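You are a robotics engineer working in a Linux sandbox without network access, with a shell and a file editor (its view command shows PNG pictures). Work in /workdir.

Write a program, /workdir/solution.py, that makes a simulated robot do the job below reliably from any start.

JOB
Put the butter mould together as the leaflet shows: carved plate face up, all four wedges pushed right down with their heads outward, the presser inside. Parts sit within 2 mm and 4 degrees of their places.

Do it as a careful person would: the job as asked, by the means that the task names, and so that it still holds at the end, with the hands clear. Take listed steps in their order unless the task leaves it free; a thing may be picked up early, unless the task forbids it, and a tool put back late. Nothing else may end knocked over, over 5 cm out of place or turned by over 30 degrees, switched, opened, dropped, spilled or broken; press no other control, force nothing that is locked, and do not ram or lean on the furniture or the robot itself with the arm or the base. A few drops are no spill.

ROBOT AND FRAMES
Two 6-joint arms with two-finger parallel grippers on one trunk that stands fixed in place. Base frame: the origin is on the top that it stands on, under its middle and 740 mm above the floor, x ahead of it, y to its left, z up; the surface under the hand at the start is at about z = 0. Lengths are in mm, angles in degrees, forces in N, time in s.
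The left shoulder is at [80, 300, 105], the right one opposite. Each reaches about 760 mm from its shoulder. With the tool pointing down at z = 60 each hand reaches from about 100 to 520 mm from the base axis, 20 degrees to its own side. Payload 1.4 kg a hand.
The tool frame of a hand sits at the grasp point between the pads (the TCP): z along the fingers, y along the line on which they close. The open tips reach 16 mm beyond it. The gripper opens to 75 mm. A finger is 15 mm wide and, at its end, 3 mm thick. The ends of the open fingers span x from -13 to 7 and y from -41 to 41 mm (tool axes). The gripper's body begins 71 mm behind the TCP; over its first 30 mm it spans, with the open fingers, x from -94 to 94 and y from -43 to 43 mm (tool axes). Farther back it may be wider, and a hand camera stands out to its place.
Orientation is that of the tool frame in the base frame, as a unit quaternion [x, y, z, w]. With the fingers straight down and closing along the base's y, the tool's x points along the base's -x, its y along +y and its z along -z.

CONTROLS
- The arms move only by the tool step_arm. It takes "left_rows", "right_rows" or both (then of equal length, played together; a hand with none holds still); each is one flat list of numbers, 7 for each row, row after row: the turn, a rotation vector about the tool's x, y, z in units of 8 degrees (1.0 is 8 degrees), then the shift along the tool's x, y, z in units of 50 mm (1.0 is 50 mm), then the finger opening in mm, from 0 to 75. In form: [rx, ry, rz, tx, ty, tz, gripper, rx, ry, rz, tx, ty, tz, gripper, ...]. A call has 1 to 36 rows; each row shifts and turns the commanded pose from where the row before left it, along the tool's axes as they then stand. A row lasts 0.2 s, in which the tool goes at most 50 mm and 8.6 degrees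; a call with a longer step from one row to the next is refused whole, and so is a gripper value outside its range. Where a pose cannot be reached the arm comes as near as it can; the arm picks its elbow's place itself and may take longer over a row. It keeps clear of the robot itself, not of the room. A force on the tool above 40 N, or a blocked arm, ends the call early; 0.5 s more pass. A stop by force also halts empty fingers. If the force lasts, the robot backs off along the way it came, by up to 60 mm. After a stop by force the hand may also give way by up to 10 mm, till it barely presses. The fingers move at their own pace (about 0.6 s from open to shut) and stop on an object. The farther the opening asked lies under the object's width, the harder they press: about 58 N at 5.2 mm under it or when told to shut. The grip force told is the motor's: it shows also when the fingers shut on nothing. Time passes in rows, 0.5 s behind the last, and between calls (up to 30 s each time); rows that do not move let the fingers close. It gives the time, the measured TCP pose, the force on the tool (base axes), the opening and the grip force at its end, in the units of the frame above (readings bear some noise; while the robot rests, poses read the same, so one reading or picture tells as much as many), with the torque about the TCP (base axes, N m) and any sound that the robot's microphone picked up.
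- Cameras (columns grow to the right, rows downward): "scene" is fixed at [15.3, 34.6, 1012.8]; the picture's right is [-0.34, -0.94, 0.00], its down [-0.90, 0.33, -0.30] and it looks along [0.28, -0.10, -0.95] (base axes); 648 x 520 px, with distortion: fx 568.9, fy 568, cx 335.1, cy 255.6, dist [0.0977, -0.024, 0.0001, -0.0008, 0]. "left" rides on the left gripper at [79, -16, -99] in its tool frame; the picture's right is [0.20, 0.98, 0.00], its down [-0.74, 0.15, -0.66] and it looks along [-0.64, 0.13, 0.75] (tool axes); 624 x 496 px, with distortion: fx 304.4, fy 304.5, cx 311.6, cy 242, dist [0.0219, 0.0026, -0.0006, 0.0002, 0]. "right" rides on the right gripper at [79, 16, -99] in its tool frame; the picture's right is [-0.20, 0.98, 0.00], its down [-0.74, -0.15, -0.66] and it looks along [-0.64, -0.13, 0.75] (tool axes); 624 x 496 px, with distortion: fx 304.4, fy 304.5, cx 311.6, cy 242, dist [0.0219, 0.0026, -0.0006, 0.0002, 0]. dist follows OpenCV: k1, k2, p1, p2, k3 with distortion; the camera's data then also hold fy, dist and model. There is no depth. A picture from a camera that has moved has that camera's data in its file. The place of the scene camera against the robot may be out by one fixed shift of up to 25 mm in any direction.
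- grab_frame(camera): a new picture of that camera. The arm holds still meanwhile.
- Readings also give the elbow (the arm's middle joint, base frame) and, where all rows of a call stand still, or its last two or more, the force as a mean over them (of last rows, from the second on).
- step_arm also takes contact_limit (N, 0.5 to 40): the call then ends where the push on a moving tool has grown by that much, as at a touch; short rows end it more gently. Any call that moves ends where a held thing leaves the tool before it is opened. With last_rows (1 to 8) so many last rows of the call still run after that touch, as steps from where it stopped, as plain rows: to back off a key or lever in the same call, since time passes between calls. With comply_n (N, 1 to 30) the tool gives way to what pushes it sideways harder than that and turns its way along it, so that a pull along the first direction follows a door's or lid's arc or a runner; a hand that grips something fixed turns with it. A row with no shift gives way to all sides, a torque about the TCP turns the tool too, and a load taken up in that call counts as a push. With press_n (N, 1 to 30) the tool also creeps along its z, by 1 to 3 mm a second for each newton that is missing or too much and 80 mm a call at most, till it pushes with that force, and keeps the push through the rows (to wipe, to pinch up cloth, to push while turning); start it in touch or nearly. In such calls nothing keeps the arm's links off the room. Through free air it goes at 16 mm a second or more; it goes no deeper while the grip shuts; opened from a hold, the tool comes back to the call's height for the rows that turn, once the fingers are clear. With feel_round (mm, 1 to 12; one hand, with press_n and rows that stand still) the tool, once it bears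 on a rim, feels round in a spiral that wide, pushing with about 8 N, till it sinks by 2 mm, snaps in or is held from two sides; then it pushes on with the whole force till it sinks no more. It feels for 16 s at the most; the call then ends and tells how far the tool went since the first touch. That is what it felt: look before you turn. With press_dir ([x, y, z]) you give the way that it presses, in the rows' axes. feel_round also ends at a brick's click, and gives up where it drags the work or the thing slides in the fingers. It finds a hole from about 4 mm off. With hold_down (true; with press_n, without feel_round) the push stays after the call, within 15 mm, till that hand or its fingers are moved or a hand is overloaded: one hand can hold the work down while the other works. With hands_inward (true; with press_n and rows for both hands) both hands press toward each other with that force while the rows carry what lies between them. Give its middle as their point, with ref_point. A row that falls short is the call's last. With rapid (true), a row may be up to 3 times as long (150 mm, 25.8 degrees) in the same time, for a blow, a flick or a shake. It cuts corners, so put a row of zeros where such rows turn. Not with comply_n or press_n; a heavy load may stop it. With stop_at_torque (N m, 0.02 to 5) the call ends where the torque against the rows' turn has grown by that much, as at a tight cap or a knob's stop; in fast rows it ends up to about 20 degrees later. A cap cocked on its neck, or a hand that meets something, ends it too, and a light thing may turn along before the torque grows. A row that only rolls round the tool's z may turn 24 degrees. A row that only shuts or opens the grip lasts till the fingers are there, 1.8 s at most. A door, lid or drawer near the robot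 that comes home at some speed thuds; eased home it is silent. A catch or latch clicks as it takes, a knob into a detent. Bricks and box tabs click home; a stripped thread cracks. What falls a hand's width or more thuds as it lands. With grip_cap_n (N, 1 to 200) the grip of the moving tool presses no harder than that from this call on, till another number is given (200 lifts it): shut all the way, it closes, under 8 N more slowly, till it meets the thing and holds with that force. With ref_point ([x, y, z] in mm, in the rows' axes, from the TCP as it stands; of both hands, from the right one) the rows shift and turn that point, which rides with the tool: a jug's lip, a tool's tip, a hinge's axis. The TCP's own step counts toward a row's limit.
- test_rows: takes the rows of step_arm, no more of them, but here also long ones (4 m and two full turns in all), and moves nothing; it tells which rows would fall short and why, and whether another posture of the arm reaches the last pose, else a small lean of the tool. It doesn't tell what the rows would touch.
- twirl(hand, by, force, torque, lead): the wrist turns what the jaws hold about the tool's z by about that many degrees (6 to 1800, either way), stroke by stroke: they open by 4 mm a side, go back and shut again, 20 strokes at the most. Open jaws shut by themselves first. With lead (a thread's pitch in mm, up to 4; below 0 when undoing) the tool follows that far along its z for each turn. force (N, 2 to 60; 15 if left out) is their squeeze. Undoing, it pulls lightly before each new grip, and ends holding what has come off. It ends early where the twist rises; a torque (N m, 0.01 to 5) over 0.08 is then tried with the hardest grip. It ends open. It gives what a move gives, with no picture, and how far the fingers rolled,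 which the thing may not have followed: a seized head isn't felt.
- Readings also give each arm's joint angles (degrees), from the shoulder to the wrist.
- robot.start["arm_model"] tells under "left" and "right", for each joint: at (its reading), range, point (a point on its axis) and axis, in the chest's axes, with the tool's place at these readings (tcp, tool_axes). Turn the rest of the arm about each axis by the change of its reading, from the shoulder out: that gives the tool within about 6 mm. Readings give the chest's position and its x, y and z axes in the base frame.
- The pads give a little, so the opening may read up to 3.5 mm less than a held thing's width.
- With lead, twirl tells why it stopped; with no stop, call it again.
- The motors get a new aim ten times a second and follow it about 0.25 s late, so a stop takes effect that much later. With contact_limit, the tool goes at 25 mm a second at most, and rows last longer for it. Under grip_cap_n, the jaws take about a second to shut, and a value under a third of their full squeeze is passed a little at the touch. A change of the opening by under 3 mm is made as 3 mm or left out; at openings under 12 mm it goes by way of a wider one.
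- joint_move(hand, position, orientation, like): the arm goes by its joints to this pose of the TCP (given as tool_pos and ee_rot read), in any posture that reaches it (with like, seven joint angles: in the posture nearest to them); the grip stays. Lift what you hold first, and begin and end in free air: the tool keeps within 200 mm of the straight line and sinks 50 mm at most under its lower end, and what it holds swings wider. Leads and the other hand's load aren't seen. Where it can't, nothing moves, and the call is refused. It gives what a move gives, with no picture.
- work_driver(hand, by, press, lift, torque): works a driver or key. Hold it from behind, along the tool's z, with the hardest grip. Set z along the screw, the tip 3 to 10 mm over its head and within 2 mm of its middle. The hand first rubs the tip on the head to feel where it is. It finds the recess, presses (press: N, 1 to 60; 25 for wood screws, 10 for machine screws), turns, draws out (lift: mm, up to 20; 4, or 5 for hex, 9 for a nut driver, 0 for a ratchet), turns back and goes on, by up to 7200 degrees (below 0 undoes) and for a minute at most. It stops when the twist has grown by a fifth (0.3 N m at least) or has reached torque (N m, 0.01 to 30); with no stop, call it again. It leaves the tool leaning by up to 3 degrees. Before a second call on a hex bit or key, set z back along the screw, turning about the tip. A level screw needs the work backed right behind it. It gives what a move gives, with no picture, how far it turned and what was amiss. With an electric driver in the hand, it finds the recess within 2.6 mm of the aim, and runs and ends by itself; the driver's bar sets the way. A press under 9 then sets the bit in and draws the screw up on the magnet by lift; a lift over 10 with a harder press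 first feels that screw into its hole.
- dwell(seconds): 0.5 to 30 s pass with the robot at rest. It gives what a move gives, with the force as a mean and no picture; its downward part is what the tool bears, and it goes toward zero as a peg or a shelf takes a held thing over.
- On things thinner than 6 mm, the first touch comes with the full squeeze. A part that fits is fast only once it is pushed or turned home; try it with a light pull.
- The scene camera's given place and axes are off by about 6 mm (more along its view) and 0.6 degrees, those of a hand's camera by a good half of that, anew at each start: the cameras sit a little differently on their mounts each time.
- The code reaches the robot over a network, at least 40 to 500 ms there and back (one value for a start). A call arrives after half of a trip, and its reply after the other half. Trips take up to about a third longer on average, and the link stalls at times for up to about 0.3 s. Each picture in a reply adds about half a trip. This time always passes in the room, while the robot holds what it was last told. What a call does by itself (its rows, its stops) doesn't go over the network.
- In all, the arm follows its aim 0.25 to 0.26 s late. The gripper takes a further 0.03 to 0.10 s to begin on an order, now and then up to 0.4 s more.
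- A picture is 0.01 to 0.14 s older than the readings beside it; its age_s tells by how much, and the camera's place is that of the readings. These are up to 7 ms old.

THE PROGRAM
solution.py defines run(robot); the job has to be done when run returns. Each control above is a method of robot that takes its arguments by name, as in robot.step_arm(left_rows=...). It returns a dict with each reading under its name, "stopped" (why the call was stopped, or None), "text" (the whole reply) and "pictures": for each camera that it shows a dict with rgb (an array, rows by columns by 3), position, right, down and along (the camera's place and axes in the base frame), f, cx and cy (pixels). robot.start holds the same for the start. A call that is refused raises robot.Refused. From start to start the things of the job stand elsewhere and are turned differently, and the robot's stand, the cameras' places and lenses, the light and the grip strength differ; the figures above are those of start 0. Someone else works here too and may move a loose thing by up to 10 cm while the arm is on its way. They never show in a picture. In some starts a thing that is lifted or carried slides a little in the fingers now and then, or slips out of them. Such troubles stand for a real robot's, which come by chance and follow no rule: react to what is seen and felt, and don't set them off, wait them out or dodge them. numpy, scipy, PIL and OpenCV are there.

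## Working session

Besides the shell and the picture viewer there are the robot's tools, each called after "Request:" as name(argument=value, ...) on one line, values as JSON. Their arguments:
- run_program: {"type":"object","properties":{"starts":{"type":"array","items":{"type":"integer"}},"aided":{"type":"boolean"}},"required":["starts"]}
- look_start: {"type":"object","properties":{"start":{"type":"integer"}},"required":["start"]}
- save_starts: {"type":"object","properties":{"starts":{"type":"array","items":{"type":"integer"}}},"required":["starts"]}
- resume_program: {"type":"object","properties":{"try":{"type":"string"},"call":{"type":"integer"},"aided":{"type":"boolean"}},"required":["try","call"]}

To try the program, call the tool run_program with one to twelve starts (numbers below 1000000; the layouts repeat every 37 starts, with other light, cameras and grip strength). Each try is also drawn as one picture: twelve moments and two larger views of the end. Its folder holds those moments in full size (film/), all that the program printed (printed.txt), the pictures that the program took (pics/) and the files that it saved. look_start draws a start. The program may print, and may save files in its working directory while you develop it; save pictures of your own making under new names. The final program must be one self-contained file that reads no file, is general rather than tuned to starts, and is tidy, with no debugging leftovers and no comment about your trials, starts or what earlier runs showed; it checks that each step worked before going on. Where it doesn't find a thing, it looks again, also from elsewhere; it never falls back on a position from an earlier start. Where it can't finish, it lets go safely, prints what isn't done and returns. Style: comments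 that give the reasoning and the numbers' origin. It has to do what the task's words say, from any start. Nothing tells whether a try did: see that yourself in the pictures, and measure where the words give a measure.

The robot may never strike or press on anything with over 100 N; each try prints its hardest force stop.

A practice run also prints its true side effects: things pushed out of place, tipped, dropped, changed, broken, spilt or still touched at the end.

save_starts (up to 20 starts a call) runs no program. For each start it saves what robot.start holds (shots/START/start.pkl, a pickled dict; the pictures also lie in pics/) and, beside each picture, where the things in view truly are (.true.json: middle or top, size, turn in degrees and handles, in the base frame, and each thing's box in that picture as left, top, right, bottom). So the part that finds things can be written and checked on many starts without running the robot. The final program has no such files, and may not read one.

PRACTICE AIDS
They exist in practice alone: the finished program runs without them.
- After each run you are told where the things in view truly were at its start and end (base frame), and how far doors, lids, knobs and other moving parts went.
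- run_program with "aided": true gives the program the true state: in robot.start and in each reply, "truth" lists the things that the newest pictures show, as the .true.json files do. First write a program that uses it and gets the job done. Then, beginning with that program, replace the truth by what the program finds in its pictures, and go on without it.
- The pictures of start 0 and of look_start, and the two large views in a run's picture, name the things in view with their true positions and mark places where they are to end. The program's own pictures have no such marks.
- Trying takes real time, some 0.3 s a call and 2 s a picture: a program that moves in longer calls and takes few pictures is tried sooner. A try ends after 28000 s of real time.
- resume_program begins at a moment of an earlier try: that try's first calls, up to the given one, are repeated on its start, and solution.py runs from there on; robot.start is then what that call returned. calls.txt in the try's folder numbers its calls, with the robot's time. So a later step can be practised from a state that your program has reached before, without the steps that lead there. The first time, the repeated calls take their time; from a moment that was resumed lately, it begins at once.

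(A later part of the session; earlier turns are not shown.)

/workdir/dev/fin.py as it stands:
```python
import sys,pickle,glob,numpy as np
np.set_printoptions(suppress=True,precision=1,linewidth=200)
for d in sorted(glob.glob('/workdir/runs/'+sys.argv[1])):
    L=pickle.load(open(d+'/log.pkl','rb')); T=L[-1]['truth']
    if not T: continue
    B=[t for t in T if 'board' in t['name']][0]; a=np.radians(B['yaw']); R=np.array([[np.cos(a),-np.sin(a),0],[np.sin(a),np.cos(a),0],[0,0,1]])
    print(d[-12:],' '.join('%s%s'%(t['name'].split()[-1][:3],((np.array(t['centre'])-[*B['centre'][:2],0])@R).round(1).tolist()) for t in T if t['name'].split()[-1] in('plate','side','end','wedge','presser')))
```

```bash
cd /workdir && cat dev/src/10_geometry.py dev/src/15_shapes.py dev/src/20_kinematics.py
```

```text
import itertools

import cv2
import numpy as np
from scipy.spatial import ConvexHull, cKDTree
from scipy.spatial.transform import Rotation

# ---------------------------------------------------------------------------
# Poses: 4 x 4 matrices; lengths in mm, angles in degrees
# ---------------------------------------------------------------------------


def shift(x=0.0, y=0.0, z=0.0):
    T = np.eye(4)
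    T[:3, 3] = x, y, z
    return T


def turn(axis, angle):
    """A turn about the x, y or z axis (axis 0, 1 or 2)."""
    c, s = np.cos(np.radians(angle)), np.sin(np.radians(angle))
    i, j = (axis + 1) % 3, (axis + 2) % 3
    T = np.eye(4)
    T[i, i], T[i, j], T[j, i], T[j, j] = c, -s, s, c
    return T


def rx(angle):
    return turn(0, angle)


def ry(angle):
    return turn(1, angle)


def rz(angle):
    return turn(2, angle)


def inv(T):
    out = np.eye(4)
    out[:3, :3] = T[:3, :3].T
    out[:3, 3] = -T[:3, :3].T @ T[:3, 3]
    return out


def apply(T, points):
    return np.asarray(points, float) @ T[:3, :3].T + T[:3, 3]


def pose_of(vector):
    """The pose for [shift x, y, z, rotation vector x, y, z]."""
    T = shift(*vector[:3])
    T[:3, :3] = cv2.Rodrigues(np.radians(np.array(vector[3:], float)))[0]
    return T


def vector_of(T):
    return np.r_[T[:3, 3], Rotation.from_matrix(T[:3, :3]).as_rotvec(degrees=True)]


def yaw_of(T):
    return np.degrees(np.arctan2(T[1, 0], T[0, 0]))


def norm(v):
    return float(np.linalg.norm(v))


def unit(v):
    return v / (np.linalg.norm(v, axis=-1, keepdims=True) + 1e-12)


# ---------------------------------------------------------------------------
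# Solids: unions of convex pieces, with sample points along their edges
# ---------------------------------------------------------------------------


def box(x0, x1, y0, y1, z0, z1):
    return np.array(list(itertools.product((x0, x1), (y0, y1), (z0, z1))), float)


def prism(outline_xz, y0, y1):
    return np.array([(x, y, z) for x, z in outline_xz for y in (y0, y1)], float)


def lathe(profile_rz, x=0.0, sides=20):
    angles = np.arange(sides) * 2 * np.pi / sides
    return np.array([(x + r * np.cos(a), r * np.sin(a), z) for r, z in profile_rz for a in angles])


class Solid:
    """A shape that can be drawn into a picture and tested for collisions.

    marks are lines drawn on a face that looks up, such as the rim of a hole.
    """

    def __init__(self, pieces, marks=(), step=3.0, edges=True):
        self.pieces = pieces
        self.corners = np.vstack(pieces)
        self.middle = (self.corners.min(0) + self.corners.max(0)) / 2
        self.radius = np.linalg.norm(self.corners - self.middle, axis=1).max()
        hulls = [ConvexHull(piece) for piece in pieces]
        self.planes = [np.unique(hull.equations.round(5), axis=0) for hull in hulls]
        if edges:
            self._sample_edges(hulls, marks, step)

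    def depth(self, points):
        """Distance from the surface (a lower bound near corners); negative inside."""
        return np.min([(points @ p[:, :3].T + p[:, 3]).max(-1) for p in self.planes], axis=0)

    def covers(self, pose, other, within):
        """Whether the solid at another pose takes up the same space, to within so many mm."""
        return self.depth(apply(inv(pose) @ other, self.corners)).max() < within

    def first_hit(self, eye, rays, grow=0.0):
        """The least t > 0 at which eye + t * ray enters the solid, else infinity."""
        first = np.full(len(rays), np.inf)
        along = rays @ (self.middle - eye)
        reach = (self.middle - eye) @ (self.middle - eye) - (self.radius + 2 * grow + 1) ** 2
        near = np.flatnonzero(along * np.abs(along) >= reach * (rays * rays).sum(1)) if reach > 0 \
            else np.arange(len(rays))
        if len(near):
            for planes in self.planes:
                rate = planes[:, :3] @ rays[near].T
                rate[np.abs(rate) < 1e-9] = 1e-9
                t = (grow - planes[:, :3] @ eye - planes[:, 3])[:, None] / rate
                enter = np.where(rate < 0, t, 0).max(0)
                leave = np.where(rate > 0, t, np.inf).min(0)
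                first[near] = np.minimum(first[near], np.where(enter < leave, enter, np.inf))
        return first

    def _sample_edges(self, hulls, marks, step):
        ends, share, offset = [], [], 0
        for piece, hull in zip(self.pieces, hulls):
            for i, neighbours in enumerate(hull.neighbors):
                for k, j in enumerate(neighbours):
                    if j > i and hull.equations[i, :3] @ hull.equations[j, :3] < 0.9999:
                        a, b = np.delete(hull.simplices[i], k)
                        count = max(1, round(norm(piece[a] - piece[b]) / step))
                        ends += [(offset + a, offset + b)] * count
                        share += list((np.arange(count) + 0.5) / count)
            offset += len(piece)
        ends, share = np.array(ends), np.array(share)[:, None]
        a, b = self.corners[ends[:, 0]], self.corners[ends[:, 1]]
        points, tangents = a + (b - a) * share, unit(b - a)
        # A small ring round each point shows the faces that meet there in the
        # whole solid; where pieces merely join, half of the ring is inside.
        u = unit(np.cross(tangents, [0.3, 0.5, 0.81]))
        v = np.cross(tangents, u)

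        def spoke(angle):
            return np.cos(angle)[..., None] * u + np.sin(angle)[..., None] * v

        count = 120
        inside = np.array([self.depth(points + 0.1 * spoke(np.array(k * 2 * np.pi / count))) < 1e-3
                           for k in range(count)])
        begins, stops = inside & ~np.roll(inside, 1, 0), ~inside & np.roll(inside, 1, 0)
        bend = 180 - inside.sum(0) * 360 / count
        keep = (begins.sum(0) == 1) & (np.abs(bend) > 5)
        _, first = np.unique(points.round(1), axis=0, return_index=True)
        keep &= np.isin(np.arange(len(points)), first)
        face_a = spoke((begins.argmax(0) - 0.5) * 2 * np.pi / count - np.pi / 2)
        face_b = spoke((stops.argmax(0) - 0.5) * 2 * np.pi / count + np.pi / 2)
        columns = [points[keep], tangents[keep], face_a[keep], face_b[keep], bend[keep]]
        for line in marks:
            line = np.array(line, float)
            up = np.tile([0.0, 0.0, 1.0], (len(line) - 1, 1))
            more = [(line[1:] + line[:-1]) / 2, unit(line[1:] - line[:-1]), up, up, np.full(len(up), -90.0)]
            columns = [np.concatenate(pair) for pair in zip(columns, more)]
        self.points, self.tangents, self.face_a, self.face_b, self.bend = columns
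        self.core = (self.points - 3.4 * (self.face_a + self.face_b))[self.bend > 80][::2]   # 3.4 mm under the skin

# ---------------------------------------------------------------------------
# The shapes, as measured in close pictures. A part's x runs along it and its
# origin is the middle of its underside; a wedge's origin is the tip of its
# straight back, and its head stands out toward +x.
# ---------------------------------------------------------------------------

BOTH = (-1, 1)
BOARD_TOP, GROOVE_FLOOR, PLATE_TOP = 16.0, 11.0, 27.0
SIDE_Y = 36.5        # the middle of the grooves and of the mortises
SHOULDER_X = 70.0    # where a side's tenons begin
TENON_TOP = 47.2
RACK_FLOOR, RACK_SLOTS = 8.0, (-78, -26, 26, 78)
PLACES_IN_RACK = [shift(x, 0, RACK_FLOOR) @ rz(90) for x in RACK_SLOTS]  # the sides, then the ends
PLACES_IN_BLOCK = [shift(x, 0, 6) @ ry(1) for x in (-64.5, -26.5, 11.5, 49.5)]


def circle(x, radius, z):
    return [(x + radius * np.cos(a), radius * np.sin(a), z) for a in np.linspace(0, 2 * np.pi, 13)]


def board_shape():
    pieces = [box(-135, 135, -62, 62, 0, GROOVE_FLOOR), box(-70.7, 70.7, -28.4, 28.4, GROOVE_FLOOR, BOARD_TOP)]
    for s in BOTH:
        pieces += [box(s * 70.7, s * 135, -62, 62, GROOVE_FLOOR, BOARD_TOP),
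                   box(-70.7, 70.7, s * 44.6, s * 62, GROOVE_FLOOR, BOARD_TOP),
                   lathe([(3, BOARD_TOP), (3, 20.5), (1.3, 24)], s * 52, 12)]
    return Solid(pieces)


def side_shape():
    pieces = [box(-SHOULDER_X, SHOULDER_X, -7.5, 7.5, 0, 70)]
    low, top = TENON_TOP - 24, TENON_TOP
    for s in BOTH:
        chamfer = box(s * 110, s * 110, -5, 5, low + 2.5, top - 2.5)[4:]
        pieces += [box(s * SHOULDER_X, s * 83.6, -7.5, 7.5, low, top),
                   box(s * 83.6, s * 97, 4, 7.5, low, top), box(s * 83.6, s * 97, -7.5, -4, low, top),
                   np.vstack([box(s * 97, s * 106.7, -7.5, 7.5, low, top), chamfer])]
    return Solid(pieces)


def end_shape():
    low, top = 17.0, 42.5
    arch = [(s * x, z) for x, z in ((60, top), (60, 59.7), (45, 70.1), (22, 75.2)) for s in BOTH] + [(0, 76)]
    return Solid([box(-60, 60, -7, 7, 0, low), box(-28.4, 28.4, -7, 7, low, top), prism(arch, -7, 7)]
                 + [box(s * 44.6, s * 60, -7, 7, low, top) for s in BOTH])


def wedge_shape():
    return Solid([prism([(0, 0), (7.3, 0), (11.8, 37.8), (0, 37.8)], -3.5, 3.5),
                  prism([(0, 37.8), (19.6, 37.8), (19.6, 67.7), (15.4, 74), (0, 74)], -3.5, 3.5)], step=1.5)


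def presser_shape():
    base = np.vstack([box(-67, 67, -26, 26, 0, 0)[::2], box(-69, 69, -28, 28, 2, 14)])
    return Solid([base, lathe([(13, 14), (10, 20.5)]), lathe([(10, 20.5), (10, 48.5)]),
                  lathe([(10, 48.5), (14, 59), (14, 80.5), (9, 83.5), (1, 84)])])


def rack_shape():
    return Solid([box(-95, 95, -55, 55, 0, RACK_FLOOR)]
                 + [box(x + s * 8.7, x + s * 15, -55, 55, RACK_FLOOR, 20) for x in RACK_SLOTS for s in BOTH])


SHAPES = {
    "board": board_shape(),
    "plate": Solid([box(-69, 69, -28, 28, 0, 11)], marks=[circle(s * 52, 4, 11) for s in BOTH]),
    "side": side_shape(),
    "end": end_shape(),
    "wedge": wedge_shape(),
    "presser": presser_shape(),
    "block": Solid([box(-80, 80, -22, 22, 0, 30)]),
    "rack": rack_shape(),
}
# The ways in which a thing may lie on the table: upright, or fallen on its face.
RESTS = {kind: [np.eye(4)] for kind in SHAPES}
RESTS["side"].append(shift(0, 35, 7.5) @ rx(90))
RESTS["end"].append(shift(0, 38, 7) @ rx(90))
RESTS["wedge"] += [shift(0, 37 * s, 3.5) @ rx(90 * s) for s in BOTH]
HOLDERS, TOPPLING = ("board", "block", "rack"), ("side", "end", "wedge")
# The camera pole and the arms' feet.
STAND = Solid([box(-45, 45, -45, 45, 0, 1000)] + [lathe([(66, 0), (66, 150)], 60) + (0, s * 300, 0) for s in BOTH],
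              edges=False)
# An A3 sheet that leans back on its prop; the origin is the middle of its lower edge.
LEAFLET_LEAN = 26.8
LEAFLET = Solid([np.array([(210 * s, y, z) for s in BOTH for y, z in ((0, 0), (134, 265), (193, 0))], float)],
                edges=False)


def finger_shape(sign):
    """A finger in the tool's frame, with its pad at y = 0. Levels: z, near edge, far edge, pad, back."""
    levels = [(14, 6.7, -4, -0.3, 2.5), (1.2, 6.9, -17.4, 0.1, 4.6), (-13.2, 7.2, -28.6, 0.5, 7),
              (-43.3, 7.3, -52.1, 1.4, 19.4), (-54, 7.4, -60.5, 1.7, 23.8)]
    rings = [box(far, near, sign * pad, sign * back, z, z)[::2] for z, near, far, pad, back in levels]
    return Solid([np.vstack(pair) for pair in zip(rings, rings[1:])], step=1.5)


def grid(x0, x1, y0, y1, z0, z1, step=12):
    """Points on the faces of a box."""
    axes = [np.linspace(a, b, int(np.ceil(abs(b - a) / step)) + 1) for a, b in ((x0, x1), (y0, y1), (z0, z1))]
    points = np.array(list(itertools.product(*axes)))
    return points[((points == (x0, y0, z0)) | (points == (x1, y1, z1))).any(1)]


FINGERS = {sign: finger_shape(sign) for sign in BOTH}
# What of the gripper's body may stand between its camera and the work.
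BODY = Solid([box(-94, 12, -66, 66, -100, -54)], edges=False)
GRIPPER = [FINGERS[-1], FINGERS[1], BODY]
TIP = 16.0  # how far the fingertips reach beyond the TCP
# For keeping clear: a finger, and the left hand's body, wrist motor, camera and camera arm, 3 mm too large.
FINGER_POINTS = np.vstack([FINGERS[1].points[::3], box(-4, 7, 0, 3, TIP, TIP), grid(-62, 8, 2, 24, -62, -62)])
HAND_POINTS = np.vstack([grid(-97, 15, -46, 46, -101, -68), grid(-80, -8, -36, 36, -200, -101, 25),
                         grid(67, 110, -37, 3, -127, -80), grid(0, 70, -8, -8, -125, -125)])

# ---------------------------------------------------------------------------
# The arms' kinematics (lengths as robot.start["arm_model"] gives them)
# ---------------------------------------------------------------------------

DOWN = np.diag([-1.0, 1.0, -1.0, 1.0])  # the tool with its fingers straight down
UPPER_ARM, FOREARM, WRIST = 264.0, (245.0, 0.0, 60.0), 74.0
WRIST_TO_TCP = (-44.0, 0.0, -166.25)
# Base turn, shoulder, elbow, wrist pitch, wrist swing, roll.
LOWEST = np.array([-148.0, -88.0, 2.0, -88.0, -88.0, -118.0])
HIGHEST = np.array([148.0, 118.0, 175.0, 88.0, 88.0, 118.0])
SIGN = {"left": 1, "right": -1}


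def foot_of(side):
    return np.array([60.0, 300.0 * SIGN[side], 105.0])


def links(side, q):
    """The frames of shoulder, elbow, wrist pitch, wrist and tool."""
    shoulder = shift(*foot_of(side)) @ rz(q[0]) @ shift(20) @ ry(q[1])
    elbow = shoulder @ shift(0, 0, UPPER_ARM) @ ry(q[2] - 90)
    pitch = elbow @ shift(*FOREARM) @ ry(q[3] - 90)
    wrist = pitch @ shift(0, 0, -WRIST) @ rx(q[4]) @ rz(q[5])
    return shoulder, elbow, pitch, wrist, wrist @ shift(*WRIST_TO_TCP) @ DOWN


def forward(side, q):
    return links(side, q)[-1]


def inverse(side, tools, offsets=0.0):
    """Joint readings for one or many tool poses, and how far (degrees) they stay from any limit.

    offsets are what the true angles have beyond their readings.
    """
    axes = tools[..., :3, :3] @ DOWN[:3, :3]
    x, y, z = np.moveaxis(tools[..., :3, 3] - axes @ WRIST_TO_TCP - foot_of(side), -1, 0)
    base = np.arctan2(y, x)
    c, s = np.cos(base)[..., None], np.sin(base)[..., None]
    ahead, across = c * axes[..., 0, :] + s * axes[..., 1, :], c * axes[..., 1, :] - s * axes[..., 0, :]
    pitch = np.arctan2(ahead[..., 2], axes[..., 2, 2])
    swing, roll = np.arcsin(np.clip(-across[..., 2], -1, 1)), np.arctan2(across[..., 0], across[..., 1])
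    out, up = np.hypot(x, y) - 20 + WRIST * np.sin(pitch), z + WRIST * np.cos(pitch)
    span, forearm = np.hypot(out, up), np.hypot(FOREARM[0], FOREARM[2])
    bend = np.arccos(np.clip((span ** 2 - UPPER_ARM ** 2 - forearm ** 2) / (2 * UPPER_ARM * forearm), -1, 1))
    shoulder = np.arctan2(out, up) - np.arctan2(forearm * np.sin(bend), UPPER_ARM + forearm * np.cos(bend))
    elbow = bend + np.arctan2(FOREARM[2], FOREARM[0])
    q = np.degrees(np.stack([base, shoulder, elbow, pitch + np.pi - shoulder - elbow, swing, roll], -1))
    q = q - offsets
    # Toward the stretched arm, 3 mm of reach count as a degree.
    room = np.minimum(np.minimum(q - LOWEST, HIGHEST - q).min(-1), (UPPER_ARM + forearm - 2 - span) / 3)
    return q, room
```

```bash
cd /workdir && python3 dev/fin.py "031_*"; for d in runs/031_*; do echo $d; grep -c STOPPED $d/debug.txt; grep -E "STOPPED|SETBACK|SOUND|LAID|FORGET" $d/debug.txt | head -12; done
```

```text
31_start1074 pla[0.0, 0.0, 22.0] sid[0.2, 36.2, 46.0] end[-77.4, -0.1, 54.0] wed[-95.2, 35.2, 57.0] wed[-94.6, -37.1, 57.0] sid[-0.1, -37.2, 46.0] end[77.4, 0.1, 54.0] wed[94.6, 37.1, 57.0] wed[94.3, -36.3, 57.0] pre[0.1, -1.0, 69.0]
/031_start17 pla[0.0, 0.0, 22.0] sid[0.1, -36.7, 46.0] end[-78.3, 0.8, 54.0] wed[94.0, -37.6, 57.0] wed[96.1, 35.7, 57.0] sid[0.8, 37.1, 46.0] end[77.8, 0.1, 54.0] wed[-95.2, -35.3, 57.0] wed[-94.4, 38.5, 57.0] pre[0.0, 0.0, 69.0]
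s/031_start2 pla[0.2, -1.0, 22.0] sid[0.3, 36.9, 46.0] end[78.6, 0.4, 54.0] wed[95.5, 36.6, 57.0] wed[95.6, -35.9, 57.0] sid[0.6, -36.7, 46.0] end[-76.7, 0.1, 54.0] wed[-94.6, 36.1, 57.0] wed[-94.3, -37.4, 57.0] pre[0.2, -1.0, 69.0]
/031_start29 pla[0.0, 0.0, 22.0] sid[-0.8, -35.3, 46.0] end[77.5, 0.3, 54.0] wed[95.4, 37.3, 57.0] wed[-95.8, -35.9, 57.0] sid[0.4, 36.7, 46.0] end[-77.9, 1.1, 54.0] wed[-94.5, 38.4, 57.0] wed[94.6, -36.1, 57.0] pre[0.5, 0.9, 69.0]
s/031_start3 pla[0.0, 0.0, 22.0] sid[-0.2, 36.7, 46.0] end[77.4, -0.6, 54.0] wed[95.5, 36.2, 57.0] wed[94.6, -37.6, 57.0] sid[-0.6, -36.2, 46.0] end[-78.8, 0.2, 54.0] wed[-94.6, 37.6, 57.0] wed[-95.5, -36.2, 57.0] pre[0.5, 0.9, 69.0]
/031_start38 pla[0.0, 0.0, 22.0] sid[-0.9, 37.1, 46.0] end[-78.4, -0.2, 54.0] wed[-95.3, 36.2, 57.0] wed[-95.6, -37.2, 57.0] sid[-0.2, -36.2, 46.0] end[77.4, 0.1, 54.0] wed[94.6, 37.1, 57.0] wed[94.3, -36.3, 57.0] pre[-0.1, 1.0, 69.0]
runs/031_start1074
1
   STOPPED 184 stopped in row 4 (right hand): the held thing left the tool; the commanded pose is now the measured one
FORGET c184 t397 end [352.57 -25.19 148.  ]
SETBACK c184 t397 the end has slipped out of the fingers
LAID c199 t449 end None [325. -32.   7.] tilt 90
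runs/031_start17
0
FORGET c12 t43 plate [291.25 -32.7    0.  ]
runs/031_start2
0
runs/031_start29
0
runs/031_start3
2
   STOPPED 53 stopped in row 5 (left hand): the held thing left the tool; the commanded pose is now the measured one
FORGET c53 t140 side [206.17 456.77 116.2 ]
SETBACK c53 t140 the side has slipped out of the fingers
LAID c65 t176 side rack [202. 455.  43.] tilt 0
   STOPPED 131 stopped in row 7 (left hand): the held thing left the tool; the commanded pose is now the measured one
FORGET c131 t316 end [369.47 440.14 120.4 ]
SETBACK c131 t316 the end has slipped out of the fingers
LAID c142 t344 end rack [353. 490.  46.] tilt 0
runs/031_start38
0
```

```bash
cd /workdir && cat dev/src/30_vision.py dev/src/35_woodmap.py dev/src/37_space.py
```

```text
# ---------------------------------------------------------------------------
# Seeing: the edges of known shapes are fitted to the edges in a picture
# ---------------------------------------------------------------------------


class View:
    """One picture with its lens, and the pose that the robot gives for it."""

    def __init__(self, picture):
        self.rgb = np.asarray(picture["rgb"]).astype(np.float32)
        self.height, self.width = self.rgb.shape[:2]
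        self.focal = np.array([picture["f"], picture.get("fy", picture["f"])], float)
        self.centre = np.array([picture["cx"], picture["cy"]], float)
        self.dist = np.array(picture.get("dist", np.zeros(5)), float)
        self.given = shift(*picture["position"])
        axes = np.array([picture["right"], picture["down"], picture["along"]], float).T
        self.given[:3, :3] = Rotation.from_matrix(axes).as_matrix()
        # Red against blue tells wood (about 0.35) from the grey top and the
        # black fingers (about 0), in sun and in shade alike.
        soft = cv2.GaussianBlur(self.rgb, (0, 0), 0.8)
        self.warmth = (soft[..., 0] - soft[..., 2]) / (soft[..., 0] + soft[..., 2] + 12)
        self.layers = np.dstack([self.rgb, self.warmth])

    def project(self, points):
        x, y = (points[..., :2] / np.maximum(points[..., 2:], 1.0)).T
        r2 = np.minimum(x * x + y * y, 4.0)
        k1, k2, p1, p2, k3 = self.dist
        radial = 1 + r2 * (k1 + r2 * (k2 + r2 * k3))
        u = x * radial + 2 * p1 * x * y + p2 * (r2 + 2 * x * x)
        v = y * radial + 2 * p2 * x * y + p1 * (r2 + 2 * y * y)
        return np.array([u, v]).T * self.focal + self.centre

    def rays(self, pixels):
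        plain = ((np.asarray(pixels, float) - self.centre) / self.focal).reshape(-1, 1, 2)
        return np.c_[cv2.undistortPoints(plain, np.eye(3), self.dist)[:, 0], np.ones(len(plain))]

    def on_top(self, rays):
        """Which rays end on the open top, short of the leaflet and the wooden walls."""
        rays, eye = rays @ self.given[:3, :3].T, self.given[:3, 3]
        x, y, _ = (eye + rays * eye[2] / np.maximum(-rays[:, 2:], 1e-6)).T
        return (x > -40) & (x < 640) & (np.abs(y) < 700)

    def shows(self, pixels, border=3):
        return np.all((pixels >= border) & (pixels <= [self.width - 1 - border, self.height - 1 - border]), -1)


def sample(image, pixels):
    pixels = pixels.astype(np.float32)
    return cv2.remap(image, pixels[..., 0], pixels[..., 1], cv2.INTER_LINEAR, borderMode=cv2.BORDER_REPLICATE)


class Item:
    """A solid as it takes part in a fit: wooden or not, fitted or only hiding others."""

    def __init__(self, solid, fitted=True, wooden=True, grow=0.0):
        self.solid, self.fitted, self.wooden, self.grow = solid, fitted, wooden, grow


GRIPPER_ITEMS = [Item(solid, False, False, 1.2) for solid in GRIPPER]


class Edges:
    """The points of the items' edges that a camera sees, for poses in the camera's frame."""

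    def __init__(self, view, items, poses, spacing):
        owner, index, points, tangents, outward = [], [], [], [], []
        for k, (item, T) in enumerate(zip(items, poses)):
            if not item.fitted:
                continue
            solid = item.solid
            sight = unit(inv(T)[:3, 3] - solid.points)
            a, b = (solid.face_a * sight).sum(1), (solid.face_b * sight).sum(1)
            rim = (a * b < 0) & (solid.bend > 0)
            # Gentle bends show as an outline only, and so does all of a black finger.
            crease = (np.minimum(a, b) > 0) & (np.abs(solid.bend) > 35) & item.wooden
            P = apply(T, solid.points)
            chosen = np.flatnonzero((rim | crease) & (P[:, 2] > 30) & view.shows(view.project(P)))
            owner.append(np.full(len(chosen), k))
            index.append(chosen)
            points.append(P[chosen])
            tangents.append(solid.tangents[chosen] @ T[:3, :3].T)
            outward.append(((solid.face_a + solid.face_b) * rim[:, None])[chosen] @ T[:3, :3].T)
        self.owner, self.index = np.concatenate(owner), np.concatenate(index)
        self.points, tangents, outward = np.vstack(points), np.vstack(tangents), np.vstack(outward)
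        self.pixels = view.project(self.points)
        run = view.project(self.points + tangents) - self.pixels
        self.normals = unit(run)[:, ::-1] * [1, -1]
        side = ((view.project(self.points + 0.1 * outward) - self.pixels) * self.normals).sum(1)
        self.normals[side < 0] *= -1
        self.rim = np.abs(outward).sum(1) > 0
        self.foreshortened = np.linalg.norm(run, axis=1) * self.points[:, 2] / view.focal[0] < 0.2
        self.bare = np.zeros(len(self.owner), bool)
        if not len(self.owner):
            return
        # One point for each cell of the picture, so that far things count no more than they show.
        cell = np.c_[self.pixels // spacing, self.owner, np.abs(self.normals[:, 0]) > 0.7]
        self._keep(np.isin(np.arange(len(cell)), np.unique(cell, axis=0, return_index=True)[1]) & ~self.foreshortened)
        if not len(self.owner):
            return
        seen, covered = np.ones(len(self.owner), bool), np.zeros(len(self.owner), bool)
        beside = view.rays(self.pixels + 2.5 * self.normals)
        for k, (item, T) in enumerate(zip(items, poses)):
            eye = inv(T)[:3, 3]
            hit = item.solid.first_hit(eye, self.points @ T[:3, :3], -0.05 if item.fitted else item.grow)
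            seen &= hit > 1 - 0.5 / self.points[:, 2]
            if item.wooden:
                covered |= np.isfinite(item.solid.first_hit(eye, beside @ T[:3, :3]))
        # Where wood stands against the bare top, the picture must get less warm outward.
        self.bare = self.rim & ~covered & view.on_top(beside) & np.array([item.wooden for item in items])[self.owner]
        self._keep(seen)

    def _keep(self, mask):
        for name, column in vars(self).items():
            setattr(self, name, column[mask])

    def strength(self, view, reach):
        """How much of an edge there is (0 to 1), and its gradient, at half pixels along each normal."""
        offsets = np.arange(-reach - 1.5, reach + 1.6, 0.5)
        tangents = self.normals[:, ::-1] * [1, -1]
        line = self.pixels[:, None] + offsets[:, None] * self.normals[:, None]
        profile = sum(sample(view.layers, line + t * tangents[:, None]) for t in (-2, -1, 0, 1, 2)) / 5
        inner, outer = profile[:, :-6] + profile[:, 1:-5] + profile[:, 2:-4], \
            profile[:, 6:] + profile[:, 5:-1] + profile[:, 4:-2]
        step = (inner - outer) / 3
        near = profile[:, 1:-5] + 2 * profile[:, 2:-4] - 2 * profile[:, 4:-2] - profile[:, 5:-1]
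        gradient = np.linalg.norm(near[..., :3], axis=-1)
        contrast = np.linalg.norm(step[..., :3], axis=-1) / (np.linalg.norm(inner + outer, axis=-1) / 6 + 25)
        any_edge = contrast ** 2 / (contrast ** 2 + 0.06 ** 2)
        wood_edge = np.clip(step[..., 3] / 0.1, 0, 1)
        return np.where(self.bare[:, None], wood_edge, 0.6 * any_edge), gradient


def edge_peaks(strength, gradient, reach):
    """The offsets of the gradient's peaks, to a fraction of a pixel, with their strengths."""
    left, middle, right = gradient[:, :-2], gradient[:, 1:-1], gradient[:, 2:]
    peak = (middle > left) & (middle >= right)
    fraction = np.clip((left - right) / np.minimum(2 * (left - 2 * middle + right), -1e-6), -0.5, 0.5)
    offsets = -reach + 0.5 * (np.arange(1, gradient.shape[1] - 1) + fraction)
    weights = np.where(peak, strength[:, 1:-1], 0)
    best = np.argsort(-weights, axis=1)[:, :max(3, int(reach * 0.6))]
    return np.take_along_axis(offsets, best, 1), np.take_along_axis(weights, best, 1)


class Fit:
    """Fits items to one or more pictures.

    poses_of(x) gives, for each picture, each item's pose in the camera's frame.
    The unknowns x are scaled so that they are expected at 0 give or take 1.
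    """

    # Neighbouring points err alike, so about six of them count as one measurement.
    SHARE = 1 / 6
    BEVEL = 0.25  # mm by which a rounded edge may seem to lie off its line

    def __init__(self, views, items, poses_of, size):
        self.views, self.items, self.poses_of = views, items, poses_of
        self.x, self.information = np.zeros(size), np.eye(size)
        self.count, self.found = np.zeros(len(items)), np.zeros(len(items))

    @property
    def poses(self):
        return self.poses_of(self.x)

    def _linearise(self, spacing):
        """The edges in each picture, and how fast each unknown moves each of their points."""
        poses = np.array(self.poses)
        nudged = np.array([self.poses_of(self.x + delta) for delta in np.eye(len(self.x)) * 0.01])
        moves = nudged @ np.linalg.inv(poses)
        sets, slopes = [Edges(view, self.items, these, spacing) for view, these in zip(self.views, poses)], []
        for k, (view, edges) in enumerate(zip(self.views, sets)):
            move = moves[:, k, edges.owner]
            moved = np.einsum("xnij,nj->xni", move[..., :3, :3], edges.points) + move[..., :3, 3]
            pixels = view.project(moved.reshape(-1, 3)).reshape(len(move), -1, 2)
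            slopes.append(((pixels - edges.pixels) * edges.normals).sum(-1).T / 0.01)
        return sets, np.vstack(slopes)

    def _peaks(self, sets, reach):
        """For each point: the offsets and strengths of the edges near it, and its own blur in pixels."""
        found = [(*edge_peaks(*edges.strength(view, reach), reach), self.BEVEL * view.focal[0] / edges.points[:, 2])
                 for view, edges in zip(self.views, sets) if len(edges.owner)]
        return [np.concatenate(column) for column in zip(*found)]

    def _descend(self, slopes, peaks, step, widths):
        """Pulls each point toward its nearest strong peaks, with a narrowing tolerance."""
        offsets, weights, blur = peaks
        for pixels in widths:
            width = np.hypot(pixels, blur)
            miss = offsets - (slopes @ step)[:, None]
            pull = weights * np.exp(-0.5 * (miss / width[:, None]) ** 2)
            total = pull.sum(1)
            trust = self.SHARE * total / (total + 0.25) / width ** 2
            wanted = (pull * miss).sum(1) / (total + 1e-9)
            information = slopes.T @ (trust[:, None] * slopes) + np.eye(len(step))
            step = step + np.linalg.solve(information, slopes.T @ (trust * wanted) - self.x - step)
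        score = self.SHARE * np.log1p(pull.max(1) / 0.15).sum() - 0.5 * norm(self.x + step) ** 2
        return step, score, information, pull.max(1)

    def search(self, within=30.0, tries=2500):
        """Tries many poses that move the edges by about within pixels at most, and takes the best."""
        sets, slopes = self._linearise(7)
        if len(slopes) < 8:
            return self
        effect, axes = np.linalg.eigh(slopes.T @ slopes / len(slopes))
        spread = axes / np.sqrt(1 + np.abs(effect) / within ** 2)
        reach = int(np.clip(2.2 * np.percentile(np.linalg.norm(slopes @ spread, axis=1), 85), 5, 60))
        width = max(1.2, reach / 10)
        peaks = offsets, weights, _ = self._peaks(sets, reach)
        grid = np.arange(-reach - 1, reach + 2)
        table = np.log1p((weights[..., None] * np.exp(-0.5 * ((offsets[..., None] - grid) / width) ** 2)).max(1) / 0.15)
        table[:, [0, -1]] = 0
        random = np.random.default_rng(0)
        steps = random.standard_normal((tries, len(self.x))) @ spread.T * random.uniform(0.3, 1.2, (tries, 1))
        steps[0] = 0
        cells = np.clip(np.rint(steps @ slopes.T).astype(int) + reach + 1, 0, len(grid) - 1)
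        scores = table[np.arange(len(slopes)), cells].sum(1)
        widths = np.geomspace(1.5 * width, 1.0, 10)
        found = [self._descend(slopes, peaks, steps[k], widths) for k in [0, *np.argsort(-scores)[:14]]]
        self.x = self.x + max(found, key=lambda result: result[1])[0]
        return self

    def polish(self, rounds=(2.0, 1.0)):
        """Settles on the nearest edges, and counts each item's points in sight and those that found one."""
        for width in rounds:
            sets, slopes = self._linearise(3)
            if len(slopes) < 8:
                return self
            step, _, self.information, match = self._descend(
                slopes, self._peaks(sets, int(2.5 * width + 1.5)), np.zeros(len(self.x)),
                np.geomspace(width, width * 0.45, 8))
            self.x = self.x + step
        owner = np.concatenate([edges.owner for edges in sets])
        self.count = np.bincount(owner, minlength=len(self.items))
        self.found = np.bincount(owner, match > 0.15, len(self.items))
        return self


class WoodMap:
    """Where a picture shows wood that no known thing explains, laid out over the table.

    A point inside a thing always shows as wood. Of an upright line beside a
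    thing, the foot or the top shows as something else. Both hold from any
    side, so one template for each turn of a thing serves the whole table.
    """

    CELL, MARGIN = 5.0, 165.0  # the margin holds the largest template

    def __init__(self, view, camera, items, poses, low, high):
        self.view, self.eye, self.levels = view, inv(camera), {}
        self.X, self.Y = np.meshgrid(*[np.arange(a - self.MARGIN, b + self.MARGIN, self.CELL)
                                       for a, b in zip(low, high)])
        self.wanted = (self.X >= low[0]) & (self.X <= high[0]) & (self.Y >= low[1]) & (self.Y <= high[1])
        coarse = np.dstack(np.meshgrid(np.arange(2, view.width, 4), np.arange(2, view.height, 4)))
        rays = view.rays(coarse.reshape(-1, 2))
        hidden = np.zeros((2, len(rays)), np.float32)
        for item, T in zip(items, poses):
            hidden[int(item.wooden)] += np.isfinite(item.solid.first_hit(inv(T)[:3, 3], rays @ T[:3, :3],
                                                                         item.grow + 2))
        by_hand, by_wood = (cv2.resize(np.minimum(layer, 1).reshape(coarse.shape[:2]), (view.width, view.height))
                            for layer in hidden)
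        # Against the top, whatever the camera's colour cast, wood is warmer by 0.2, or by 0.1 in
        # glaring sun. The leaflet's paper, round its pictures of wood, is 0.05 warmer and much brighter.
        top = view.on_top(rays) & (hidden.sum(0) == 0)
        top |= not top.any()
        light = view.rgb.sum(-1)
        warmer = view.warmth - np.percentile(view.warmth[2::4, 2::4].ravel()[top], 35)
        paper = (warmer > 0.025) & (light > 1.35 * np.percentile(light[2::4, 2::4].ravel()[top], 35))
        wood = np.clip((warmer - 0.07) / 0.08, 0, 1) * (1 - by_wood)
        image = np.dstack([wood, (1 - wood) * (1 - 0.6 * paper)])
        self.image = (image + (0.5 - image) * by_hand[..., None]).astype(np.float32)

    def level(self, z):
        """For the points at this height: how surely they show as wood, and as the bare top."""
        if z not in self.levels:
            points = apply(self.eye, np.c_[self.X.ravel(), self.Y.ravel(), np.full(self.X.size, z)])
            pixels = self.view.project(points)
            valid = (self.view.shows(pixels, 0) & (points[:, 2] > 30)).reshape(self.X.shape)
            self.levels[z] = sample(self.image, pixels.reshape(*self.X.shape, 2)) * valid[..., None]
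        return self.levels[z]

    def places(self, solids, poses, most):
        """The likeliest places of a group of solids: (score up to 2, pose on the table)."""
        corners = np.vstack([apply(T, solid.corners) for solid, T in zip(solids, poses)])
        top = round(corners[:, 2].max())
        heights = sorted({3, max(top // 2, 3), max(top - 5, 3)})
        half = int(np.linalg.norm(corners[:, :2], axis=1).max() / self.CELL) + 5
        x, y = np.meshgrid(*[np.arange(-half, half + 1) * self.CELL] * 2)
        inside = np.array([np.min([solid.depth(apply(inv(T), np.dstack([x, y, 0 * x + z])))
                                   for solid, T in zip(solids, poses)], 0) < 0.5 for z in heights], np.float32)
        outline = ConvexHull(corners[:, :2]).equations
        beyond = (np.dstack([x, y]) @ outline[:, :2].T + outline[:, 2]).max(-1)
        ring = ((beyond > 3) & (beyond < 15)).astype(np.float32)
        maps = [self.level(z)[..., 0] for z in heights] + [np.maximum(self.level(0)[..., 1], self.level(top)[..., 1])]
        templates = [*inside / inside.sum(), ring / ring.sum()]
        yaws, scores = np.arange(0, 360, 7.5), []
        for yaw in yaws:
            turned = cv2.getRotationMatrix2D((half, half), -yaw, 1.0)
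            scores.append(sum(cv2.filter2D(layer, -1, cv2.warpAffine(template, turned, ring.shape),
                                           borderType=cv2.BORDER_CONSTANT)
                              for layer, template in zip(maps, templates)))
        scores, found = np.array(scores) * self.wanted, []
        for _ in range(most):
            k, row, column = np.unravel_index(scores.argmax(), scores.shape)
            found.append((scores[k, row, column], shift(self.X[row, column], self.Y[row, column]) @ rz(yaws[k])))
            alike = np.abs((yaws - yaws[k] + 180) % 360 - 180) < 50
            scores[alike, max(row - 10, 0):row + 11, max(column - 10, 0):column + 11] = 0
        return found


def looks_carved(view, pose):
    """Whether the top of a plate, at this pose in the camera's frame, shows the carving's dark lines."""
    points = apply(pose, grid(-42, 42, -22, 22, 11, 11, 2))
    size = int(16 * view.focal[0] / norm(pose[:3, 3])) | 1
    light = view.rgb.sum(-1)
    darker = light / (cv2.morphologyEx(light, cv2.MORPH_CLOSE, np.ones((size, size))) + 1)
    return np.mean(sample(darker, view.project(points)[None]) < 0.82) > 0.12


def find_leaflet(view):
    """The leaflet's pose, if the scene camera shows it: bright paper beside its eight pictures and inside its rim."""
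    pairs = [((x + 30 * across, z + 40 * up), (x + 15 * across, z))
             for x, z, across, up in itertools.product((-150, -50, 50, 150), (60, 190), BOTH, BOTH)]
    pairs += [((x, 12), (x, -15)) for x in range(-175, 176, 50)]
    pairs += [((195 * s, z), (225 * s, z)) for s in BOTH for z in (15, 110, 150, 230)]
    points = apply(rx(-LEAFLET_LEAN), np.insert(pairs, 1, 0, -1))
    places = np.array(list(itertools.product(range(150, 800, 15), range(-600, 600, 15), [0])))
    # Wood and the top are both much darker in blue than paper; a third darker counts in full.
    blue, found = np.log(cv2.GaussianBlur(view.rgb[..., 2], (0, 0), 2.0) + 10), []
    for yaw in range(-200, 21, 5):
        pixels = view.project(apply(inv(view.given), places[:, None] + apply(rz(yaw), points.reshape(-1, 3))))
        steps = np.clip((sample(blue, pixels[:, ::2]) - sample(blue, pixels[:, 1::2])) / 0.4, -1, 1)
        scores = (steps * view.shows(pixels[:, ::2]) * view.shows(pixels[:, 1::2])).mean(1)
        found.append((scores.max(), shift(*places[scores.argmax()]) @ rz(yaw)))
    # In the right place, the score is over 0.7 even behind an arm; one picture off, it stays under 0.6.
    score, pose = max(found, key=lambda entry: entry[0])
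    return pose if score > 0.65 else None

# ---------------------------------------------------------------------------
# Finding a part that has fallen and may lie in any way, from several pictures
# ---------------------------------------------------------------------------


class Shot:
    """A picture, with the poses of its camera and of the gripper in front of it."""

    def __init__(self, view, camera, gripper):
        self.view, self.camera, self.gripper = view, camera, gripper


class StereoFit(Fit):
    """The fit of a solid, from about 4 mm off this pose, to all shots; the things around it may hide it."""

    def __init__(self, shots, solid, pose, around):
        half = np.ptp(solid.corners, axis=0) / 2
        doubt = np.r_[4, 4, 4, np.degrees(4 / np.sqrt(half @ half - half ** 2))]
        others = [thing.pose() for thing in around]
        self.pose_at = lambda x: pose @ shift(*solid.middle) @ pose_of(x[:6] * doubt) @ shift(*-solid.middle)

        def poses_of(x):
            # Each camera's place is known to about 1 mm.
            return [inv(shift(*slack) @ shot.camera) @ [self.pose_at(x), *others, *shot.gripper]
                    for shot, slack in zip(shots, x[6:].reshape(-1, 3))]

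        items = [Item(solid), *(Item(thing.solid, False) for thing in around), *GRIPPER_ITEMS]
        super().__init__([shot.view for shot in shots], items, poses_of, 6 + 3 * len(shots))
        self.search(5, 600).polish()
        self.pose, self.share = self.pose_at(self.x), self.found[0] / max(self.count[0], 1)
        self.merit = 2 * self.found[0] - self.count[0]


class EdgeSpace:
    """For each cell of space round a point, and each direction: how well the shots agree on an unexplained edge."""

    CELL, REACH, HEIGHT = 3.5, 140.0, 115.0
    SLOPES = 12   # of a line in a picture
    # Forty directions, spread evenly over a half sphere by the golden angle.
    DIRECTIONS = np.array([(np.sqrt(1 - z * z) * np.cos(2.4 * k), np.sqrt(1 - z * z) * np.sin(2.4 * k), z)
                           for k, z in enumerate(np.linspace(0.0125, 0.9875, 40))])

    def __init__(self, shots, around, point, reddish):
        span = np.arange(-self.REACH, self.REACH, self.CELL)
        z, x, y = np.meshgrid(np.arange(0, self.HEIGHT, self.CELL), point[0] + span, point[1] + span, indexing="ij")
        self.cells, self.strides = np.c_[x.ravel(), y.ravel(), z.ravel()], np.array([len(span), 1, len(span) ** 2])
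        self.up = unit(np.mean([unit(shot.camera[:3, 3] - (*point, 30)) for shot in shots], 0))
        votes, witnesses = np.zeros((len(self.DIRECTIONS), len(self.cells)), np.float32), np.zeros(len(self.cells))
        for shot in shots:
            view, eye = shot.view, inv(shot.camera)
            wood, hidden = self._wood(shot, reddish)
            nearness, points = self._nearness(shot, around), apply(eye, self.cells)
            pixels = view.project(points)
            u, v = np.clip(np.rint(pixels).astype(int), 0, (view.width - 1, view.height - 1)).T
            seen = view.shows(pixels) & ~hidden[v, u]
            witnesses += seen
            near = np.flatnonzero(seen & wood[v, u])
            for row, direction in zip(votes, self.DIRECTIONS @ eye[:3, :3].T):
                run = direction[:2] - points[near, :2] * direction[2] / points[near, 2:]
                slope = np.rint(np.arctan2(run[:, 1], run[:, 0]) * self.SLOPES / np.pi).astype(int) % self.SLOPES
                row[near] += nearness[slope, v[near], u[near]]
        self.votes = (255 * (votes / np.maximum(witnesses, 0.5 + len(shots) / 2)) ** 2).astype(np.uint16)

    @staticmethod
    def _wood(shot, reddish):
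        """Where a shot shows wood or its border, and where the gripper is in the way."""
        view = shot.view
        rays = view.rays(np.dstack(np.meshgrid(np.arange(view.width), np.arange(view.height))).reshape(-1, 2))
        hidden = np.any([np.isfinite(solid.first_hit(inv(T)[:3, 3], rays @ T[:3, :3], 2.0))
                         for solid, T in zip(GRIPPER, inv(shot.camera) @ shot.gripper)], 0).reshape(view.height, -1)
        top = ~hidden & (view.warmth < np.percentile(view.warmth[~hidden], 35))
        wood = view.warmth > view.warmth[top].mean() + 0.1
        if reddish:
            # Against the top, log(red * blue / green ** 2) is about 0.16 on a wedge and -0.1 on the pale wood.
            redness = np.log(cv2.GaussianBlur(view.rgb, (0, 0), 1.0) + 6) @ (1, -2, 1)
            wood &= redness > redness[top].mean() + 0.03
        return cv2.dilate(np.uint8(wood), np.ones((9, 9))) > 0, hidden

    def _nearness(self, shot, around):
        """For each slope, a picture of how near an edge is that none of the things around explains."""
        # Steps of brightness count by their ratio, so that shade and sun are alike.
        soft = 1000 * np.log(cv2.GaussianBlur(shot.view.rgb, (0, 0), 0.8) + 15)
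        dx, dy = (cv2.Sobel(soft, cv2.CV_32F, *order, scale=1 / 8) for order in ((1, 0), (0, 1)))
        edge = cv2.Canny(np.int16(dx), np.int16(dy), 15, 28, L2gradient=True)
        xx, xy, yy = (cv2.GaussianBlur((a * b).sum(-1), (0, 0), 1.2) for a, b in ((dx, dx), (dx, dy), (dy, dy)))
        slope = 0.5 * np.arctan2(2 * xy, xx - yy) + np.pi / 2
        if around:
            known = Edges(shot.view, [Item(thing.solid) for thing in around],
                          [inv(shot.camera) @ thing.pose() for thing in around], 1)
            for pixel, run in zip(known.pixels, known.normals[:, ::-1] * (2, -2)):
                cv2.line(edge, np.int32(pixel - run), np.int32(pixel + run), 0, 2)
        others = [np.uint8((edge == 0) | (np.abs(np.sin(slope - angle)) > 0.4))
                  for angle in np.arange(self.SLOPES) * np.pi / self.SLOPES]
        return np.exp(-(np.array([cv2.distanceTransform(layer, cv2.DIST_L2, 3) for layer in others]) / 4) ** 2)

    def poses(self, solid):
        """For many turns of a solid, the pose in which its upper edges collect the most votes; the best first."""
        random, size = np.random.default_rng(0), len(self.cells)
        sharp = random.permutation(np.flatnonzero(solid.bend > 35))
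        points, faces = solid.points[sharp] - solid.middle, np.array([solid.face_a[sharp], solid.face_b[sharp]])
        margin = int((solid.radius / self.CELL + 2) * self.strides.sum())
        votes, found = np.pad(self.votes, ((0, 0), (margin, margin))), []
        # So many random turns come within about 6 degrees of any turn.
        for R in Rotation.from_quat(random.standard_normal((12000, 4))).as_matrix():
            chosen = np.flatnonzero((faces @ (self.up @ R)).max(0) > 0.3)[:60]
            starts = margin + np.rint(points[chosen] @ R.T / self.CELL).astype(int) @ self.strides
            rows = np.abs(solid.tangents[sharp[chosen]] @ R.T @ self.DIRECTIONS.T).argmax(1)
            # A loose part lies on the top or on something, so its lowest corner is under 50 mm.
            lowest = ((solid.corners - solid.middle) @ R[2]).min()
            low, high = (min(max(int((z - lowest) / self.CELL), 0) * self.strides[2], size) for z in (-3, 50))
            if high > low:
                total = np.zeros(high - low, np.uint16)
                for row, start in zip(rows, starts):
                    total += votes[row, start + low:start + high]
                T = shift(*self.cells[low + total.argmax()])
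                T[:3, :3] = R
                found.append((total.max() / len(chosen), T @ shift(*-solid.middle)))
        return [T for _, T in sorted(found, key=lambda entry: -entry[0])]
```

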